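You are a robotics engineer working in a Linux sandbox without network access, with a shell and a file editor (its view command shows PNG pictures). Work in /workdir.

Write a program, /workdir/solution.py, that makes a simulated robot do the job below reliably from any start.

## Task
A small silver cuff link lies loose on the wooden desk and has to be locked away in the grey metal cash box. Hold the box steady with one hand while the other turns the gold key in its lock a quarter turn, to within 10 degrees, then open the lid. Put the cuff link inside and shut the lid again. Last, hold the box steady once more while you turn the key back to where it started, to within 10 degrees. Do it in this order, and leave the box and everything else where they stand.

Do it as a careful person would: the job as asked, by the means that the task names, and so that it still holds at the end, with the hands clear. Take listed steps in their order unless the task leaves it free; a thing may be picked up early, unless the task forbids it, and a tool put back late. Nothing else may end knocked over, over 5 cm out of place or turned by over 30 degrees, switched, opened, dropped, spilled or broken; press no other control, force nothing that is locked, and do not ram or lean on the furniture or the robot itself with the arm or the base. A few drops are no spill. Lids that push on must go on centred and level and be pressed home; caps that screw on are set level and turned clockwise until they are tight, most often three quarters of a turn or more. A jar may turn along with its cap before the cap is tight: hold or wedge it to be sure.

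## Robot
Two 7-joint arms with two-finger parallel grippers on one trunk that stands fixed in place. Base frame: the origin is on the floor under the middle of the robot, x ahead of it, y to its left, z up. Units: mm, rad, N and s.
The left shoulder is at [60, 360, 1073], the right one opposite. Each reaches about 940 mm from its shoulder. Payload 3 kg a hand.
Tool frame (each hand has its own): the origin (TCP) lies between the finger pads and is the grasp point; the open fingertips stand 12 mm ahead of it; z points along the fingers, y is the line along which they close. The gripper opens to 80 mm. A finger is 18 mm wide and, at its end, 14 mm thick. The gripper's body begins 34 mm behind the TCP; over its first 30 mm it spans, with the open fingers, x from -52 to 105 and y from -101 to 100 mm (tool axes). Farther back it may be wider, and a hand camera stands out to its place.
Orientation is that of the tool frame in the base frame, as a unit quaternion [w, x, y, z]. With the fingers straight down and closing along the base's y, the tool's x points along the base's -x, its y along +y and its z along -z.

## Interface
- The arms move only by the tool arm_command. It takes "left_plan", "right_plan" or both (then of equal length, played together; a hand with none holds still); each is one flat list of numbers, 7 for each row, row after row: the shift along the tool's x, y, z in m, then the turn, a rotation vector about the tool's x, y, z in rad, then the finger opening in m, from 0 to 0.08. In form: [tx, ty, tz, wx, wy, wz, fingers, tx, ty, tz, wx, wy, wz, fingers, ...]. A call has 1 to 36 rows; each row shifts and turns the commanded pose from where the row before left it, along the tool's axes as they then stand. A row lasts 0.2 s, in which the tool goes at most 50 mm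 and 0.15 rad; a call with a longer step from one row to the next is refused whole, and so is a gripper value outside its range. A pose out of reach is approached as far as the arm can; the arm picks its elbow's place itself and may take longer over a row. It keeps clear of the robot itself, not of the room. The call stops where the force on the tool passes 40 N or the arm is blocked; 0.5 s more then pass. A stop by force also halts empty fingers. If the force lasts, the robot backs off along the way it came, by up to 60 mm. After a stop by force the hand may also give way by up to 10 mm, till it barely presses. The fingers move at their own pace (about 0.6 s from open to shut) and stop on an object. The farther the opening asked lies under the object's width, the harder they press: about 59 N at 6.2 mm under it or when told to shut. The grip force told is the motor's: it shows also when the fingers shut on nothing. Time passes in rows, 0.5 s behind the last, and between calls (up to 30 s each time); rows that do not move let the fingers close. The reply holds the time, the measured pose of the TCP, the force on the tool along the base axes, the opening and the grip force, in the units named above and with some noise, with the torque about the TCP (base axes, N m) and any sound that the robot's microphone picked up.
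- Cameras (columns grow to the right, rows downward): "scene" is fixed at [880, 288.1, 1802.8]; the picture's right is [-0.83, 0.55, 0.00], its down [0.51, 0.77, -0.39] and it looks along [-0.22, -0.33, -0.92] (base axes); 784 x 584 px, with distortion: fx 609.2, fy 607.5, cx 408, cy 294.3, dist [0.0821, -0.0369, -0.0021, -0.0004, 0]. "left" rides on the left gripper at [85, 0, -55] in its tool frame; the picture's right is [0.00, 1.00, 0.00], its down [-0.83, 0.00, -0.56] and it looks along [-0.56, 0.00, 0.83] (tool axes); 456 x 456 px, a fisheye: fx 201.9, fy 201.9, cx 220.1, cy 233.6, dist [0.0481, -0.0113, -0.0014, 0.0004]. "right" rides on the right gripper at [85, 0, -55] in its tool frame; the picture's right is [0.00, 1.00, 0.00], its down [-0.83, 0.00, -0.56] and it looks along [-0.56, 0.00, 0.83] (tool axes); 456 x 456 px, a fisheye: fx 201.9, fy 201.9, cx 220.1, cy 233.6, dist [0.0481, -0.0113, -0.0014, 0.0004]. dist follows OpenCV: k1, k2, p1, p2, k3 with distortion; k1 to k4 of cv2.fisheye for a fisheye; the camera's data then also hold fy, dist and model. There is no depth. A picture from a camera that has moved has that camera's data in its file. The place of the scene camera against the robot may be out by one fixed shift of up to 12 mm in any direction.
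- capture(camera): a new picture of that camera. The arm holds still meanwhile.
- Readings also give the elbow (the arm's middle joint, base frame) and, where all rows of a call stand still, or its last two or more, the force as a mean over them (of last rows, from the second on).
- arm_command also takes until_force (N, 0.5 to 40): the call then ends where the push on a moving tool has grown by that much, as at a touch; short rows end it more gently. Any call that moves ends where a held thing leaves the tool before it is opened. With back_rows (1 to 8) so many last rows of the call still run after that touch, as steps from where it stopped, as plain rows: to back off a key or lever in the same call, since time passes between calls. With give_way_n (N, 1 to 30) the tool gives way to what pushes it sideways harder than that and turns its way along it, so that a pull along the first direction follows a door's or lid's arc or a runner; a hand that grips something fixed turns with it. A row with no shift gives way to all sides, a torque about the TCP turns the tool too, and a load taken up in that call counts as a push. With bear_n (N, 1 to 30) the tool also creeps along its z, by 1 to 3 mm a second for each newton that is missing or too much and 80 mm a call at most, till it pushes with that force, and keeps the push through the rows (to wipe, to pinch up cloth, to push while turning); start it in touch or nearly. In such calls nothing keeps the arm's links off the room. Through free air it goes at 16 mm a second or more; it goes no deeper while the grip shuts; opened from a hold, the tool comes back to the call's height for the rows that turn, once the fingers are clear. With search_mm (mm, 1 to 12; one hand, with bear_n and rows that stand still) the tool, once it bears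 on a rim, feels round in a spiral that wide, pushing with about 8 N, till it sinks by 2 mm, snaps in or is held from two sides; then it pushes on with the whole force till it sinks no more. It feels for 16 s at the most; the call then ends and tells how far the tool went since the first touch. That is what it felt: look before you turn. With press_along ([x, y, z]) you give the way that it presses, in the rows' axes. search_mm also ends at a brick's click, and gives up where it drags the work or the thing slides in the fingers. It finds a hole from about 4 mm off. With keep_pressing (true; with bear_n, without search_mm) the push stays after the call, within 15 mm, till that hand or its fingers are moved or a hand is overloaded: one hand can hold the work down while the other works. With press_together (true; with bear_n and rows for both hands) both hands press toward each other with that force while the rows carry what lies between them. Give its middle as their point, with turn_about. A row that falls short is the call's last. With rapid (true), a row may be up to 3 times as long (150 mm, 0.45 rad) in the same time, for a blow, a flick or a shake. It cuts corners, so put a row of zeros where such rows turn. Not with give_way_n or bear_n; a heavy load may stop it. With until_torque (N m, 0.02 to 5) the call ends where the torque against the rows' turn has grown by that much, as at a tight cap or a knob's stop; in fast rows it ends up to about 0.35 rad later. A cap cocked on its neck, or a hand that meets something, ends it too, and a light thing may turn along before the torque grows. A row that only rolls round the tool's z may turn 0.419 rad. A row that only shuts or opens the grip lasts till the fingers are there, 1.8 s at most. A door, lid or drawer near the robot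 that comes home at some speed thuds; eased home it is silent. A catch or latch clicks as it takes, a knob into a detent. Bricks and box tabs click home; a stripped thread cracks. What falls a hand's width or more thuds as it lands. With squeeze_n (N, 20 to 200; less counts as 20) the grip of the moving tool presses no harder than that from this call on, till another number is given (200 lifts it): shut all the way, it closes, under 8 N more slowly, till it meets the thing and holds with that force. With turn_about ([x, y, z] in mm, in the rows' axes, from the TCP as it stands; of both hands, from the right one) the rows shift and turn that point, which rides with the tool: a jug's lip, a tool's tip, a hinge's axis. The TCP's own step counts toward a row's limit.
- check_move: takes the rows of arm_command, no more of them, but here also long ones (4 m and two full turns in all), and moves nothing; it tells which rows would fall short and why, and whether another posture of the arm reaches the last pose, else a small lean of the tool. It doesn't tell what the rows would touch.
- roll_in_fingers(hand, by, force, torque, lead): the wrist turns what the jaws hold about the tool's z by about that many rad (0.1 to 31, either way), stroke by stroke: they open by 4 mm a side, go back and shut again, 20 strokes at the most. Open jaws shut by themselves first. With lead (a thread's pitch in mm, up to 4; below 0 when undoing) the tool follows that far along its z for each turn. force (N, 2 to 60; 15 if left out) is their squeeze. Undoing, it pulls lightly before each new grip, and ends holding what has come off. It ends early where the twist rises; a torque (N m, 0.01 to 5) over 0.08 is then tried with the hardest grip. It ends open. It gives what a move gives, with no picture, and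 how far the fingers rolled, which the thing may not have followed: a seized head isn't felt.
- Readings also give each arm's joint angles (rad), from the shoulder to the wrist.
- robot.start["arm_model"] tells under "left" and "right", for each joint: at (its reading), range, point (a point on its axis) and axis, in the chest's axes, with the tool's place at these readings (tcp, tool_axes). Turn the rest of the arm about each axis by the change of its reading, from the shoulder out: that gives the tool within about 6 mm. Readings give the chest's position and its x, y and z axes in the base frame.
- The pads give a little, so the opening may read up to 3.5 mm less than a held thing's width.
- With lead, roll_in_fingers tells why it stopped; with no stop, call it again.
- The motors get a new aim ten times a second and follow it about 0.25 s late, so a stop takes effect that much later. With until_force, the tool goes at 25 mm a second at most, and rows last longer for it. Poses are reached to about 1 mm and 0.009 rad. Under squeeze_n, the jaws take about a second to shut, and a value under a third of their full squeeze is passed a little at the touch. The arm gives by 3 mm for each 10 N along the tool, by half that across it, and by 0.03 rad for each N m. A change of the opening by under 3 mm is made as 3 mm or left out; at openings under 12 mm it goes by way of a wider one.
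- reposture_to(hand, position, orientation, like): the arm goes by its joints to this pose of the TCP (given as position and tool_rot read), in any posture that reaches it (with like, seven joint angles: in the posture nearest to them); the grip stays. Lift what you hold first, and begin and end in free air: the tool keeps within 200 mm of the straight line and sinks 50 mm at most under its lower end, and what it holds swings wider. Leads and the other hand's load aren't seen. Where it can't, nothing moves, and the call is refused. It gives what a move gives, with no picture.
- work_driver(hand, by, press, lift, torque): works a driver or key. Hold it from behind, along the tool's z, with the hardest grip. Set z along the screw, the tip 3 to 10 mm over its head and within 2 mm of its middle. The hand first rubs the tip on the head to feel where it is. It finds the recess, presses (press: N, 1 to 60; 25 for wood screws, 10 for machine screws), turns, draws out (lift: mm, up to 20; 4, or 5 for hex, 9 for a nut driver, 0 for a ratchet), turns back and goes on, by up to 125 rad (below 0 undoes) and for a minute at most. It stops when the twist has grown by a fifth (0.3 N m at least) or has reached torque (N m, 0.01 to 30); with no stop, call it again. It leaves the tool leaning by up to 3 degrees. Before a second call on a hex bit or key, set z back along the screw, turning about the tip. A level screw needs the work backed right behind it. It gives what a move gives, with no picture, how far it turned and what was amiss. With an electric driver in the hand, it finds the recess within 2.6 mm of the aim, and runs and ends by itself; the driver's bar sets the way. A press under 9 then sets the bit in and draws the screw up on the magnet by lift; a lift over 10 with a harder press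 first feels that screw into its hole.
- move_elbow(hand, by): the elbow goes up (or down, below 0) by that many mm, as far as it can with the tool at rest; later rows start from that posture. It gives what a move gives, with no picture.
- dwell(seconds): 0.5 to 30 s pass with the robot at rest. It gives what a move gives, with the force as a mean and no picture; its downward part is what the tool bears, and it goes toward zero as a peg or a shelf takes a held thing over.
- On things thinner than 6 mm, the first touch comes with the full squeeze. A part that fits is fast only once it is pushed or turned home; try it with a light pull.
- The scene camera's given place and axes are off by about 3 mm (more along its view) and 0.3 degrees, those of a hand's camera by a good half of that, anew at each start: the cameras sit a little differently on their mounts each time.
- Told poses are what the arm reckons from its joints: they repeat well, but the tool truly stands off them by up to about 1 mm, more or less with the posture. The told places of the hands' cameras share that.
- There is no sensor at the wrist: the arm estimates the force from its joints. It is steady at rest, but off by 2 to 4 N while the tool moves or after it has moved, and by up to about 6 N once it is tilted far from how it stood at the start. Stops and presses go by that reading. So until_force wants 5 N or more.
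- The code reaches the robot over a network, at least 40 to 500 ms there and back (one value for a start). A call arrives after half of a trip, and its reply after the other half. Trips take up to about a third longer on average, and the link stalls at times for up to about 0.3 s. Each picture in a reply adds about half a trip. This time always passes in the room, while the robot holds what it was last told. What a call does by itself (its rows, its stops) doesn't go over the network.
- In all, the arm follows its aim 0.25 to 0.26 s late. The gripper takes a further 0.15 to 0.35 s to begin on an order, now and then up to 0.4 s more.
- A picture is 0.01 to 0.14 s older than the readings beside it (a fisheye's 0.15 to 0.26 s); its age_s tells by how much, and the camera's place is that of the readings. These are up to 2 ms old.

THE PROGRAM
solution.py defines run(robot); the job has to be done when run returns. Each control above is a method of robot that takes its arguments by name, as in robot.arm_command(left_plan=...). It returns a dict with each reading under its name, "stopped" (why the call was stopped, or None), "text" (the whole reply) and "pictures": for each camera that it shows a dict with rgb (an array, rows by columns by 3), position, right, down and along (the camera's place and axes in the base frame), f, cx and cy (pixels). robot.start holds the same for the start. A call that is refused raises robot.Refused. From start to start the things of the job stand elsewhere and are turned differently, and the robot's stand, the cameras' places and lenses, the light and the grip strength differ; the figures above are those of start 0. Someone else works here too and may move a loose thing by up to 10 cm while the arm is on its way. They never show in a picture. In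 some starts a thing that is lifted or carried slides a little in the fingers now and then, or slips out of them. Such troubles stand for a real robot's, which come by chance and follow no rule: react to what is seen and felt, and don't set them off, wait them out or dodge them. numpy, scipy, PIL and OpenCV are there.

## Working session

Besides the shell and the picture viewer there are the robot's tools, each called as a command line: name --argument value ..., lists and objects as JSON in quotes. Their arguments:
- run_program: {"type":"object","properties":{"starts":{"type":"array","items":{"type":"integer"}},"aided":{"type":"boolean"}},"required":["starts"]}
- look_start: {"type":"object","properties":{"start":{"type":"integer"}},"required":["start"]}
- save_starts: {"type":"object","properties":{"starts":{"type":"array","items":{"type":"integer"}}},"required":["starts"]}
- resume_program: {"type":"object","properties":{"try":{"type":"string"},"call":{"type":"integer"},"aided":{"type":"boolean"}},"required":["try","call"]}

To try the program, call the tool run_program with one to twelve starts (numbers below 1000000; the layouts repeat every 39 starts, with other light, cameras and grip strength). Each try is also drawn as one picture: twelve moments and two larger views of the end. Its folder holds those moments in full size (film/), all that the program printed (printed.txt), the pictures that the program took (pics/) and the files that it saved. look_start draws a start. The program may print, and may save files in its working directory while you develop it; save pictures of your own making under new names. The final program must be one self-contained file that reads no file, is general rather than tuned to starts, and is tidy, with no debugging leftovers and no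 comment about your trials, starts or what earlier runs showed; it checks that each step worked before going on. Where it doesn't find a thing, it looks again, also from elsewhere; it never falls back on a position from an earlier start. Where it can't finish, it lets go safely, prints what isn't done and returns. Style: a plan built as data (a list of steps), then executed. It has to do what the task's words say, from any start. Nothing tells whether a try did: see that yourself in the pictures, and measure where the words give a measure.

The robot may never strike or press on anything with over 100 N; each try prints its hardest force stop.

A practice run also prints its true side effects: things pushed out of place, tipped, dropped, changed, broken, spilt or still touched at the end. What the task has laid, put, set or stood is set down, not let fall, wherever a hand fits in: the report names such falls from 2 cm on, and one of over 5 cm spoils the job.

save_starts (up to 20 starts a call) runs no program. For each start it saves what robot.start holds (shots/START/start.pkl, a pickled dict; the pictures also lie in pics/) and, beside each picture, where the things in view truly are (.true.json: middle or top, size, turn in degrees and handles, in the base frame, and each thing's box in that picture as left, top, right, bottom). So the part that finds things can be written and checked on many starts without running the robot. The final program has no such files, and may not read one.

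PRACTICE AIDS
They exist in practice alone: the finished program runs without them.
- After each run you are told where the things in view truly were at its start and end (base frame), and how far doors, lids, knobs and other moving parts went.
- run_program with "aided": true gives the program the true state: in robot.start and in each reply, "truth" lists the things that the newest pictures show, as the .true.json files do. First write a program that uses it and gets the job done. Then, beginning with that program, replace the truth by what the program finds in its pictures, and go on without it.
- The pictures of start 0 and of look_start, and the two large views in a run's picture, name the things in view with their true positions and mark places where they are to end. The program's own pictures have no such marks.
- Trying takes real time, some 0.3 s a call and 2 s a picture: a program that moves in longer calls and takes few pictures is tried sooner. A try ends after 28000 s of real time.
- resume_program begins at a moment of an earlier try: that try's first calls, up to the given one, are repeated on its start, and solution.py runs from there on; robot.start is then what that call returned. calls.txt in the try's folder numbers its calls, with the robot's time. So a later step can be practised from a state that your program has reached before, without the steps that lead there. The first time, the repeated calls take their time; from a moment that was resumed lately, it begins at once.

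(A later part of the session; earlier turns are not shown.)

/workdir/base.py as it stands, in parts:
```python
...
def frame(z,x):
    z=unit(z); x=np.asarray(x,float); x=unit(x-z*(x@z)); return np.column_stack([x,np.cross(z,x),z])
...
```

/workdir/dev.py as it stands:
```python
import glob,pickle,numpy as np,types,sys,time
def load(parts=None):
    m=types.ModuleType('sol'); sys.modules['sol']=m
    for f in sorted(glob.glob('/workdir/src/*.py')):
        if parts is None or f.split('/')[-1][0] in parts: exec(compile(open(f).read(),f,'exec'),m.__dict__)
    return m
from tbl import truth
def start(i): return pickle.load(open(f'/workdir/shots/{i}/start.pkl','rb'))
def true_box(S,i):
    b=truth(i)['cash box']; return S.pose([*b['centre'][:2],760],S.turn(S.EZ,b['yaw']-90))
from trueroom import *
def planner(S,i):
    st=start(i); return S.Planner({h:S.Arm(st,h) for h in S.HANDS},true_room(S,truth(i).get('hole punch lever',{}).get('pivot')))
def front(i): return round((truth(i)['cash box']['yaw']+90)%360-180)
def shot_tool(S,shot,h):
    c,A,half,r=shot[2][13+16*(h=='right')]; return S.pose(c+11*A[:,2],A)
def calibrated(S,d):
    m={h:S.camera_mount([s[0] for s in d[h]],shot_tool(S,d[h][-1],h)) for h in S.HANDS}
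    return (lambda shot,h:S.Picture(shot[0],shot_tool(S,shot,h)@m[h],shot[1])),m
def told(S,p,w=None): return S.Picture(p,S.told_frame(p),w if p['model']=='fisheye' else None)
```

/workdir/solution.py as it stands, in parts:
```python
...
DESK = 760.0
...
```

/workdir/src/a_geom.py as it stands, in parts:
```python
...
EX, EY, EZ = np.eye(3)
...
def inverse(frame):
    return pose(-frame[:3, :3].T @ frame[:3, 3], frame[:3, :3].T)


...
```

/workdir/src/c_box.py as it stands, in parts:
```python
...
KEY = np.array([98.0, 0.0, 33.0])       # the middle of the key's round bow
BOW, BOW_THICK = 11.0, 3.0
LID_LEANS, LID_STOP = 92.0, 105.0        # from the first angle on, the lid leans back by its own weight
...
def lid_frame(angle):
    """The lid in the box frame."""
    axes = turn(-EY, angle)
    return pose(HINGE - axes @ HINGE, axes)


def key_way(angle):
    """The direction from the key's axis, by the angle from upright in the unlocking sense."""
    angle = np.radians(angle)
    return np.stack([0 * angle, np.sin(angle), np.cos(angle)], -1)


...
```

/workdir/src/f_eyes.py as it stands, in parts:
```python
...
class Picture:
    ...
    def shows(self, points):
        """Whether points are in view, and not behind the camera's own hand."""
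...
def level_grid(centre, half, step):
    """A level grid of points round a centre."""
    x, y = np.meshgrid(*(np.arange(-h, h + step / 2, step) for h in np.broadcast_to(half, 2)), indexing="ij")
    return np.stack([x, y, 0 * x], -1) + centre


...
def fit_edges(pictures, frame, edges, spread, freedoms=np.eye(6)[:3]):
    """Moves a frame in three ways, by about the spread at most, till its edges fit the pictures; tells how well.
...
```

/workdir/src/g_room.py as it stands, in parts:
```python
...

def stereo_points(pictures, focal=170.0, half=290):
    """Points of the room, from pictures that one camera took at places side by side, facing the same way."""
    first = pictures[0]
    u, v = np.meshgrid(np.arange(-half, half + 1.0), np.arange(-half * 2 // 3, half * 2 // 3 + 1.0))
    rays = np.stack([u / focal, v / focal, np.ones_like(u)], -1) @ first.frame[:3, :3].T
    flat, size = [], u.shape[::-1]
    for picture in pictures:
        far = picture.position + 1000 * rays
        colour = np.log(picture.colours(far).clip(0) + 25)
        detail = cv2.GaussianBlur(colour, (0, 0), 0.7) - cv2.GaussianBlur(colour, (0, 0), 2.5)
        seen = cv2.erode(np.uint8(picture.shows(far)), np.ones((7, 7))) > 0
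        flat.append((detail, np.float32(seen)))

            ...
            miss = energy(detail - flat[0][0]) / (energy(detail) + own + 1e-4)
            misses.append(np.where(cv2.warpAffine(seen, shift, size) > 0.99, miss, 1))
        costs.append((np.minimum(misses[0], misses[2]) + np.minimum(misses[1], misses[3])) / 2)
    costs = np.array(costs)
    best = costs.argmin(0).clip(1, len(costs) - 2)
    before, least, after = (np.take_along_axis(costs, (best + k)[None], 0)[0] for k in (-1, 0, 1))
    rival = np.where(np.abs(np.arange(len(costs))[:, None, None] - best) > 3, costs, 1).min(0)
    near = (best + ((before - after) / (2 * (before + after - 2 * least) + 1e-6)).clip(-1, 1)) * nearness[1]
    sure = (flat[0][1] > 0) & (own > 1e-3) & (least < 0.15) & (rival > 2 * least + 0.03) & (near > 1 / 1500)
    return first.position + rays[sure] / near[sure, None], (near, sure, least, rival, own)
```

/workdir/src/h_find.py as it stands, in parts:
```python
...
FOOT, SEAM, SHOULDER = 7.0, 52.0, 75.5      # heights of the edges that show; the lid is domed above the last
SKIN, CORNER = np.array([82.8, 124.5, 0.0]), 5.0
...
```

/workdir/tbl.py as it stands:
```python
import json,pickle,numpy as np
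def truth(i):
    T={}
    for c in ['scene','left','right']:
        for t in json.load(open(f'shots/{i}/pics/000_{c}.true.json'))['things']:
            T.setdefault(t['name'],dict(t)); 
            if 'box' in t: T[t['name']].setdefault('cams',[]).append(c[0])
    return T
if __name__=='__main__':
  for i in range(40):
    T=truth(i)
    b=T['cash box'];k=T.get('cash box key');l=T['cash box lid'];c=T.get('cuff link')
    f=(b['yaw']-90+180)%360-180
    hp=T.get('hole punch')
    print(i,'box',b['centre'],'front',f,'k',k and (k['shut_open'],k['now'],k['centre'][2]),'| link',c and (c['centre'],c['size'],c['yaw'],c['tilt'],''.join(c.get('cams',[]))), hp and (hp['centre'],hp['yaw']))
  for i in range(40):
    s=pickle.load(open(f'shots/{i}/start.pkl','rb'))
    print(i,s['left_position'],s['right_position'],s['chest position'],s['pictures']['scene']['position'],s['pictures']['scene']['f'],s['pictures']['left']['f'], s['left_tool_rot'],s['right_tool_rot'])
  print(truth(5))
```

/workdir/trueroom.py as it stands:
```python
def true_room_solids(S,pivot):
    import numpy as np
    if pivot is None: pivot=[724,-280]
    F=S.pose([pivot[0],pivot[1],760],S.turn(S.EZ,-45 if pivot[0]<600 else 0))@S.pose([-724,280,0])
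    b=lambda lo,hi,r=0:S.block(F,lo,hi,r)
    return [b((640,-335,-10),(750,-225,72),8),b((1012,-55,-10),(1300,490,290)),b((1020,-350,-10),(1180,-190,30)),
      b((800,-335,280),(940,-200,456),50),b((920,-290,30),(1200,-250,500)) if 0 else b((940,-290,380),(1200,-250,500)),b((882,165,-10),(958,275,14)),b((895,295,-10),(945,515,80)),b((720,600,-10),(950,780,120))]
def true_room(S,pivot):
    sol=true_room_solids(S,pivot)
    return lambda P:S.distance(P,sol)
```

View /workdir/v/a.png

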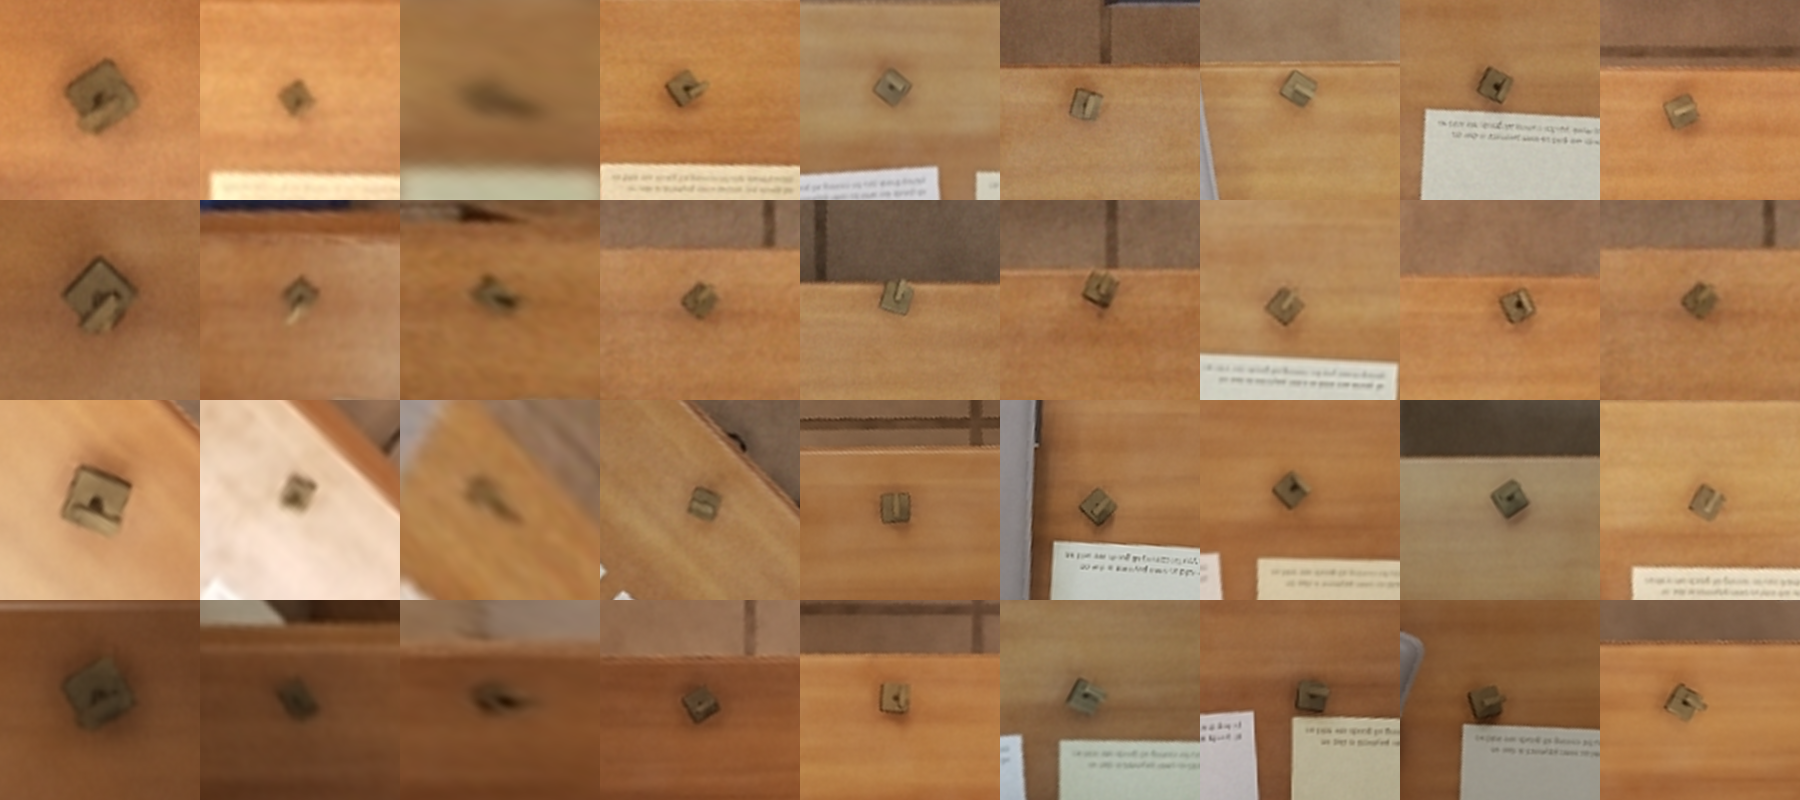

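```bash
cd /workdir
python3 - <<'E'
s=open('src/g_room.py').read()
s=s.replace('''    u, v = np.meshgrid(np.arange(-half, half + 1.0), np.arange(-half * 2 // 3, half * 2 // 3 + 1.0))
''','''    u, v = np.meshgrid(np.arange(-half, half + 1.0), np.arange(-half, half / 2))
''').replace("half=290","half=270")
s=s.replace('''    sure = (flat[0][1] > 0) & (own > 1e-3) & (least < 0.15) & (rival > 2 * least + 0.03) & (near > 1 / 1500)
    return first.position + rays[sure] / near[sure, None], (near, sure, least, rival, own)
''','''    slope = ndimage.gaussian_gradient_magnitude(flat[0][0].sum(-1), 0.8)
    sure = (flat[0][1] > 0) & (own > 6e-4) & (slope > 0.5 * ndimage.maximum_filter(slope, 7))
    sure &= (least < 0.2) & (rival > 2 * least + 0.03) & (near > 1 / 1500)
    return first.position + rays[sure] / near[sure, None]


class Room:
    """The distance to whatever stands on the desk or hangs over it."""

    LOW, SIZE, STEP = np.array([200, -900, DESK]), (115, 190, 75), 10.0

    def __init__(self, points):
        cells = np.int32(np.round((points[points[:, 2] > DESK + 22] - self.LOW) / self.STEP))
        counts = np.zeros(self.SIZE, np.float32)
        np.add.at(counts, tuple(cells[((cells >= 0) & (cells < self.SIZE)).all(1)].T), 1)
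        taken = (counts > 0) & (27 * ndimage.uniform_filter(counts, 3) > 11.5)
        taken[..., :15] = np.maximum.accumulate(taken[..., 14::-1], 2)[..., ::-1]
        self.field = np.float32(self.STEP * ndimage.distance_transform_edt(~taken))

    def __call__(self, points):
        cells = np.moveaxis((points - self.LOW) / self.STEP, -1, 0)
        return ndimage.map_coordinates(self.field, cells, order=1, mode="nearest") - 2
''')
open('src/g_room.py','w').write(s)
open('src/h_find.py','a').write('''

def key_edges(angle, eye):
    """The outlines of the key's bow and of the lock's round boss as an eye sees them."""
    normal, view = key_way(angle + 90), eye - KEY
    arc = np.radians(np.arange(-140, 141, 7))[:, None]
    out = np.cos(arc) * EX + np.sin(arc) * key_way(angle)
    bow = KEY + BOW * out - BOW_THICK / 2 * np.sign((view @ normal) * (out @ view))[:, None] * normal
    round_boss = key_way(np.arange(0, 360, 15))
    boss = KEY * (EY + EZ) + BOW * round_boss + np.where(round_boss @ view > 0, 82, 85)[:, None] * EX
    points = np.vstack([bow, boss])
    return points, np.vstack([np.cross(normal, out), np.cross(EX, round_boss)]), np.zeros(len(points), bool)


def fit_key(pictures, box, angles):
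    """For each of the key's angles, how well it fits; and how far along the front the best fit lies from its place."""
    fits = [fit_edges(pictures, box, functools.partial(key_edges, angle), 3.0) for angle in angles]
    scores = np.array([score for _, score in fits])
    return scores, (inverse(box) @ fits[scores.argmax()][0])[1, 3]


def lid_edges(eye):
    """The lid's outline, in its own frame."""
    middle, half, edges = np.array([-0.8, 0, (SEAM + SHOULDER) / 2]), SKIN + EZ * (SHOULDER - SEAM) / 2, []
    for a, b in itertools.combinations([EX, -EX, EY, -EY, EZ, -EZ], 2):
        way = np.abs(np.cross(a, b))
        if way.any() and ((eye - middle - a * half) @ a) * ((eye - middle - b * half) @ b) < 0:
            edges += [(middle + (a + b) * half + k * way, way, False) for k in np.arange(8 - half @ way, half @ way - 6, 4)]
    return tuple(map(np.array, zip(*edges)))


def lid_angle(pictures, box):
    """How far the lid stands open."""
    angles = np.arange(0, LID_STOP + 4, 3)
    return angles[np.argmax([fit_edges(pictures, box @ lid_frame(angle), lid_edges, 1.9)[1] for angle in angles])]


# ---------------------------------------------------------------- finding the cuff link

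def link_map(picture, grid, step):
    """How much each point of a level grid looks like the link: a small spot, darker than what is round it, and drab."""
    colours = cv2.GaussianBlur(np.log(picture.colours(grid).clip(0) + 15), (0, 0), 3.5 / step)
    shifts = np.int32(np.round(key_way(np.arange(0, 360, 30))[:, 1:] * 21 / step))
    around = np.array([np.roll(colours, shift, (0, 1)) for shift in shifts])
    darker = np.sort(around[..., 0] - colours[..., 0], 0)
    red, green, blue = np.moveaxis(colours, -1, 0)
    drab = ((0.55 - (red - green)) / 0.15).clip(0, 1) * ((red - green + 0.15) / 0.1).clip(0, 1)
    drab *= ((green - blue - 0.04) / 0.1).clip(0, 1)
    return np.minimum(darker[3], 0.5 * darker[1] + 0.25 + 0 * darker[3]).clip(0) * drab
''')
E
cat > t_link.py <<'E'
from dev import *
import cv2
S=load()
for i in range(39):
    st=start(i); c=np.array(truth(i)['cuff link']['centre'],float); P=told(S,st['pictures']['scene'])
    g=S.level_grid((750,100,765),(300,600),2); m=S.link_map(P,g,2)*P.shows(g)
    d=np.linalg.norm(g[...,:2]-c[:2],axis=-1); own=m[d<20].max(); m2=m*(d>40); o=[]
    for k in range(3):
        at=np.unravel_index(m2.argmax(),m.shape); o.append(f'{m2[at]:.2f}@{g[at][:2].astype(int)}'); m2[np.linalg.norm(g-g[at],axis=-1)<30]=0
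    at=np.unravel_index((m*(d<20)).argmax(),m.shape)
    print(i,f'{own:.2f}',(g[at]-c)[:2],*o)
E
python3 t_link.py
```

```text
0 0.32 [-5. -5.] 0.49@[1050 -330] 0.40@[492 152] 0.39@[492  80]
1 0.40 [-6. -9.] 0.53@[500 572] 0.49@[490 684] 0.42@[928 332]
2 0.29 [  3. -12.] 0.50@[ 828 -404] 0.42@[924 448] 0.41@[ 910 -412]
3 0.48 [4. 0.] 0.50@[ 744 -322] 0.49@[968 640] 0.47@[ 746 -252]
4 0.29 [-3. -1.] 0.65@[ 610 -232] 0.39@[ 612 -188] 0.36@[596 -22]
5 0.39 [-5. -8.] 0.48@[908 454] 0.39@[ 458 -166] 0.38@[912 368]
6 0.48 [-9. -4.] 0.45@[594 178] 0.43@[566 582] 0.42@[724 482]
7 0.35 [5. 3.] 0.62@[458 214] 0.53@[ 698 -500] 0.49@[458 262]
8 0.30 [ 12. -11.] 0.51@[1040 -362] 0.44@[ 748 -280] 0.44@[ 748 -198]
9 0.46 [ 1. -2.] 0.63@[ 942 -424] 0.58@[ 984 -430] 0.58@[1022 -462]
10 0.18 [ 6. -4.] 0.39@[512  28] 0.38@[512 110] 0.37@[720 128]
11 0.45 [-10.  -9.] 0.80@[ 926 -434] 0.75@[ 846 -496] 0.42@[586 250]
12 0.39 [0. 2.] 0.53@[ 734 -270] 0.52@[ 496 -264] 0.49@[ 734 -194]
13 0.43 [  0. -11.] 0.55@[1020 -420] 0.55@[1042 -498] 0.51@[954 626]
14 0.30 [  8. -10.] 0.76@[1042 -406] 0.50@[1026  536] 0.48@[918 318]
15 0.22 [4. 2.] 0.61@[1034  646] 0.51@[1014  488] 0.46@[960 632]
16 0.42 [ 4. 11.] 0.46@[980 390] 0.43@[938 692] 0.39@[496  62]
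17 0.48 [11. -6.] 0.59@[1012 -318] 0.43@[ 692 -328] 0.42@[556 148]
18 0.36 [ 3. -1.] 0.46@[ 790 -248] 0.43@[ 790 -284] 0.43@[854 652]
19 0.36 [3. 5.] 0.40@[940 326] 0.39@[1018   22] 0.35@[ 860 -392]
20 0.35 [8. 1.] 0.50@[458 112] 0.48@[ 750 -316] 0.47@[1000 -400]
21 0.34 [  0. -11.] 0.45@[ 946 -454] 0.42@[ 452 -118] 0.41@[518  38]
22 0.42 [ 9. -1.] 0.51@[452 -68] 0.38@[ 798 -310] 0.37@[474  44]
23 0.47 [2. 6.] 0.52@[ 936 -410] 0.51@[1032  636] 0.46@[966 468]
24 0.48 [-7. -4.] 0.45@[960 322] 0.38@[554  60] 0.36@[ 784 -246]
25 0.33 [-1.  4.] 0.42@[ 904 -492] 0.35@[1014 -112] 0.34@[798  88]
26 0.51 [2. 8.] 0.52@[ 996 -386] 0.51@[1050 -390] 0.49@[ 464 -488]
27 0.44 [ 6. -6.] 0.44@[ 788 -200] 0.42@[792  48] 0.42@[ 788 -270]
28 0.28 [-1.  3.] 0.68@[ 978 -498] 0.63@[1000 -412] 0.59@[1014 -304]
29 0.31 [-8. -5.] 0.78@[1010 -324] 0.54@[ 978 -418] 0.33@[ 950 -286]
30 0.31 [ 3. -4.] 0.50@[ 552 -288] 0.48@[ 586 -188] 0.46@[ 690 -198]
31 0.32 [-1. -8.] 0.47@[504  86] 0.46@[ 738 -268] 0.44@[ 738 -198]
32 0.32 [ 0. -9.] 0.52@[1046  300] 0.49@[1014  366] 0.47@[870 450]
33 0.21 [ 0. -5.] 0.49@[1048 -418] 0.36@[750 610] 0.32@[474 -32]
34 0.47 [2. 9.] 0.42@[452 -18] 0.39@[ 738 -264] 0.37@[502 116]
35 0.39 [-7. -1.] 0.52@[ 908 -430] 0.44@[486  28] 0.43@[ 732 -264]
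36 0.51 [ 7. -9.] 0.75@[ 494 -492] 0.61@[ 450 -160] 0.52@[ 564 -454]
37 0.39 [-1. -3.] 0.59@[ 978 -374] 0.56@[ 982 -344] 0.55@[1012 -272]
38 0.40 [  0. -11.] 0.40@[480 414] 0.37@[932 374] 0.35@[1004 -192]
```

```bash
cd /workdir; python3 - <<'E'
s=open('src/h_find.py').read()
s=s[:s.index('def link_map')]+'''def link_map(picture, grid, step):
    """How much each point of a level grid looks like the link: a small drab spot, alone on plain and lighter ground."""
    colours = cv2.GaussianBlur(np.log(picture.colours(grid).clip(0) + 15), (0, 0), 2.5 / step)
    middle = cv2.GaussianBlur(colours, (0, 0), 3 / step)
    ways = key_way(np.arange(0, 360, 22.5))[:, 1:]
    around = np.array([np.roll(colours, np.int32(np.round(way * radius / step)), (0, 1))
                       for radius in (19, 27) for way in ways])
    ground = np.median(around, 0)
    rough = np.median(np.linalg.norm(around - ground, axis=-1), 0)
    alone = np.sort(np.linalg.norm(around[:len(ways)] - middle, axis=-1), 0)[1] / 0.2
    red, green, blue = np.moveaxis(middle, -1, 0)
    drab = ((0.6 - (red - green)) / 0.15).clip(0, 1) * ((green - blue) / 0.1).clip(0, 1) * (red > blue)
    return (ground[..., 0] - red).clip(0, 0.5) * alone.clip(0, 1) * drab / (1 + (rough / 0.12) ** 2)
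'''
open('src/h_find.py','w').write(s)
E
python3 t_link.py
```

```text
0 0.30 [-7. -5.] 0.23@[954 176] 0.18@[588 508] 0.17@[496 310]
1 0.32 [ -4. -11.] 0.41@[570 654] 0.28@[820   4] 0.27@[738  -6]
2 0.24 [  1. -12.] 0.42@[572 238] 0.26@[ 658 -360] 0.22@[ 814 -420]
3 0.40 [ 4. -2.] 0.22@[970 642] 0.21@[966 174] 0.19@[550 318]
4 0.25 [-1. -1.] 0.32@[490 498] 0.26@[954 174] 0.24@[592 -28]
5 0.37 [-5. -6.] 0.44@[546 316] 0.41@[ 578 -298] 0.40@[546 374]
6 0.38 [-9. -4.] 0.40@[770  72] 0.37@[694  68] 0.34@[730  72]
7 0.29 [1. 1.] 0.48@[ 700 -406] 0.34@[ 470 -432] 0.32@[798  -6]
8 0.27 [10. -9.] 0.26@[ 652 -322] 0.25@[872   2] 0.22@[796 -18]
9 0.24 [-5. -4.] 0.43@[ 514 -380] 0.29@[1032  680] 0.28@[ 928 -422]
10 0.19 [ 2. -4.] 0.30@[ 592 -364] 0.28@[ 692 -498] 0.22@[718 130]
11 0.30 [-14.  -7.] 0.33@[ 934 -444] 0.32@[ 792 -386] 0.28@[746   6]
12 0.21 [2. 0.] 0.38@[ 544 -338] 0.24@[794  86] 0.20@[954 312]
13 0.18 [-6. -9.] 0.27@[1030  620] 0.27@[680  -8] 0.26@[1050 -330]
14 0.26 [  8. -10.] 0.43@[1022  480] 0.32@[814   8] 0.31@[1022  532]
15 0.22 [4. 2.] 0.40@[1036  638] 0.38@[1030  264] 0.38@[1000  640]
16 0.34 [ 4. 11.] 0.44@[1008  696] 0.30@[806 194] 0.27@[ 492 -398]
17 0.42 [11. -4.] 0.42@[1016 -320] 0.27@[778 -50] 0.24@[846 -42]
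18 0.33 [ 3. -1.] 0.21@[642 358] 0.20@[508 358] 0.20@[550 388]
19 0.32 [3. 5.] 0.29@[872  24] 0.27@[960 180] 0.26@[ 642 -356]
20 0.33 [ 6. -1.] 0.34@[ 656 -362] 0.29@[808 -90] 0.27@[726 -78]
21 0.30 [ -4. -13.] 0.33@[706 -40] 0.29@[778 -60] 0.29@[960 258]
22 0.21 [ 5. -5.] 0.36@[720  40] 0.36@[ 702 -348] 0.32@[798  38]
23 0.36 [0. 6.] 0.45@[574 346] 0.29@[774 -40] 0.26@[952 422]
24 0.42 [-7. -4.] 0.25@[968 370] 0.22@[754 -48] 0.22@[968 454]
25 0.29 [-1.  2.] 0.39@[ 972 -478] 0.32@[ 958 -432] 0.30@[ 456 -332]
26 0.44 [ 4. 10.] 0.28@[1044 -348] 0.27@[1048 -390] 0.26@[ 960 -356]
27 0.25 [ 8. -4.] 0.42@[792  54] 0.42@[776 132] 0.35@[784  96]
28 0.22 [-1.  3.] 0.41@[ 602 -348] 0.39@[1016 -302] 0.32@[1014 -428]
29 0.29 [-6. -3.] 0.42@[1008 -316] 0.41@[ 598 -364] 0.40@[1020   68]
30 0.29 [ 3. -4.] 0.39@[ 596 -130] 0.32@[662  32] 0.32@[ 600 -304]
31 0.17 [-7. -8.] 0.21@[ 634 -304] 0.20@[660  26] 0.18@[544 480]
32 0.20 [ 0. -7.] 0.34@[ 598 -356] 0.26@[1020  262] 0.20@[912 172]
33 0.19 [ 0. -5.] 0.25@[816 -74] 0.22@[846 -80] 0.21@[644  44]
34 0.18 [ 2. -1.] 0.31@[ 640 -310] 0.19@[518 314] 0.18@[890 330]
35 0.36 [-5. -1.] 0.43@[514 502] 0.37@[ 900 -432] 0.32@[696  16]
36 0.32 [ 1. -9.] 0.36@[ 616 -300] 0.33@[ 562 -460] 0.30@[ 450 -474]
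37 0.35 [-1. -3.] 0.38@[1012 -262] 0.28@[848 374] 0.24@[776  10]
38 0.37 [  0. -11.] 0.40@[480 414] 0.35@[582 528] 0.28@[770  66]
```

```bash
cd /workdir; cat p_x.py t_lid.py t_key.py; tail -5 runs/023_start1/calls.txt; ls runs/023_start1 runs/023_start1/pics | head -30
```

```text
def lid(D): return T(D.H.now).get('cash box lid',{}).get('now')
def run(robot):
    D=Dev(robot); H=D.H; turnkey(D,90); box=D.box; pics=[]
    for h in HANDS: D.park(h)
    W=sorted([w for h in HANDS for w in D.P.lid_ways(h,box,72)],key=lambda w:w.cost)
    for pinched in (True,False):
        w=next((w for w in W if w.detail.pinched==pinched),None)
        if w is None: continue
        h=w.hand; o=HANDS[h=='left']; H.grip(h,w.opening); D.travel(h,w.path[0],w.postures[0]); print('lid',h,pinched,round(w.cost,1))
        if pinched:
            path=along([H.tool(h),*w.path[1:-1]],1000,1); path=[H.tool(h)]+path; moves=[inverse(a)@b for a,b in zip(path,path[1:])]
            r=robot.check_move(**{h+'_plan':[float(v) for m in moves for v in [*m[:3,3]/1000,*Rotation.from_matrix(m[:3,:3]).as_rotvec(),.036]]}); print({k:v for k,v in r.items() if k!='truth'})
            H.move(h,[shifted(w.path[1],5*EZ)],6); H.nudge(h,-10*EZ,1,until_force=6); print('touch',r1(H.tool(h)[:3,3]-w.path[1][:3,3]))
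            H.move(h,[w.path[1]],2); print('w',H.grip(h,0))
        else: H.move(h,[w.path[1]@pose(-8*EZ)],6); H.move(h,[w.path[1]],3); print(r1(D.F(h)))
        for p,a in zip(w.path[2:-1],w.detail.angles[1:]):
            st=H.move(h,[p],8); print(f'{a:.0f}/{lid(D)}',r1(D.F(h)),st or '',end=' ')
        print(D.moved())
        if pinched:
            D.lid=72
            for eye in ((150,0,230),(90,0,150)):
                best=None
                for hd in range(0,360,30):
                  for dy in (-60,0,60):
                    c=np.array(eye)+[0,dy,0]; A=pointing(np.array([0,0,30])-c,turn(EZ,hd)@EX)@LENS_AXES.T; t=box@pose(c-A@LENS,A)
                    q,ok=H.arms[o].solve(t[None])
                    if ok[0]:
                        g=min(D.P.gaps(o,q,box_solids(box,72)+[desk_solid(box)]+H.solids(h))[0],40)-10*H.arms[o].strain(q)[0]
                        if best is None or g>best[0]: best=(g,t,q[0])
                if best and best[0]>5: D.travel(o,best[1],best[2]); H.rest(o); pics.append(robot.capture(camera=o)['pictures'][o])
            pics.append(robot.capture(camera='scene')['pictures']['scene']); D.park(o); D.lid=0
        st=H.move(h,list(w.path[-3:0:-1]),8); print('shut',lid(D),st,r1(D.F(h)),H.now['text'][-200:]); H.grip(h,w.opening); H.move(h,[w.path[0]],6); D.park(h)
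    pickle.dump((box,pics),open('shots.pkl','wb')); turnkey(D,0)
from dev import *
S=load()
for i in map(int,sys.argv[1:]):
    P=planner(S,i); B=true_box(S,i); t=time.time(); out=f'{i:2} x{B[0,3]:.0f} f{front(i):4}'
    w,p,a=P.lid_and_link(B,['left'])
    if w:
        T=S.inverse(B)@p.path[1]; out+=f' {a:.0f} {w.hand[0]}{"H" if w.detail.pinched else "T"}{w.cost:.1f} place {p.cost:.1f} at {T[0,3]:.0f},{T[1,3]:.0f},{T[2,3]:.0f} t{np.degrees(np.arccos(min(1,-T[2,2]))):.0f}'
    print(out,f'{time.time()-t:.0f}s',flush=True)
from dev import *
S=load()
for i in map(int,sys.argv[1:]):
    P=planner(S,i); B=true_box(S,i); t=time.time(); out=f'{i:2} x{B[0,3]:.0f} f{front(i):4}'
    for a,g in ((0,90),(90,0)):
        s=np.sign(g-a); h=None; out+=' ||'
        for n in range(9):
            k,h=P.key(B,a,g,h)
            if k is None: out+=' NONE'; break
            d=k.detail; H=S.inverse(B)@h.path[-1]
            if d.push is None: out+=f' {k.hand[0]}P{d.rolls[0]}>{d.rolls[1]}l{d.rolls[2]}{"io"[d.rolls[3]>0]}'
            else:
                n=d.path[1][:3,:3].T@d.push; mid=d.path[1][:3,:3].T@(S.KEY-d.path[1][:3,3])
                out+=f' {k.hand[0]}{"E" if n[2]>.9 else "O" if n[1]*mid[1]>0 else "I"}{np.degrees(np.arctan2(d.push[1],d.push[2]))%360:.0f}t{-np.degrees(np.arcsin(d.push[0])):.0f}'
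            out+=f'={d.end:.0f}(h{H[0,3]:.0f})'; a=d.end
            if s*(a-g)>=-3: break
    print(out,f'{time.time()-t:.0f}s',flush=True)
51 52.5 s arm_command
52 52.5 s capture
53 54.3 s reposture_to
54 56.4 s reposture_to
55 58.4 s reposture_to
runs/023_start1:
calls.txt
film
film.png
pics
printed.txt
shots.pkl
solution.py

runs/023_start1/pics:
000_left.json
000_left.png
000_right.json
000_right.png
000_scene.json
000_scene.png
003_left.json
003_left.png
006_left.json
006_left.png
010_left.json
010_left.png
013_left.json
013_left.png
017_left.json
017_left.png
021_right.json
021_right.png
025_right.json
025_right.png
```

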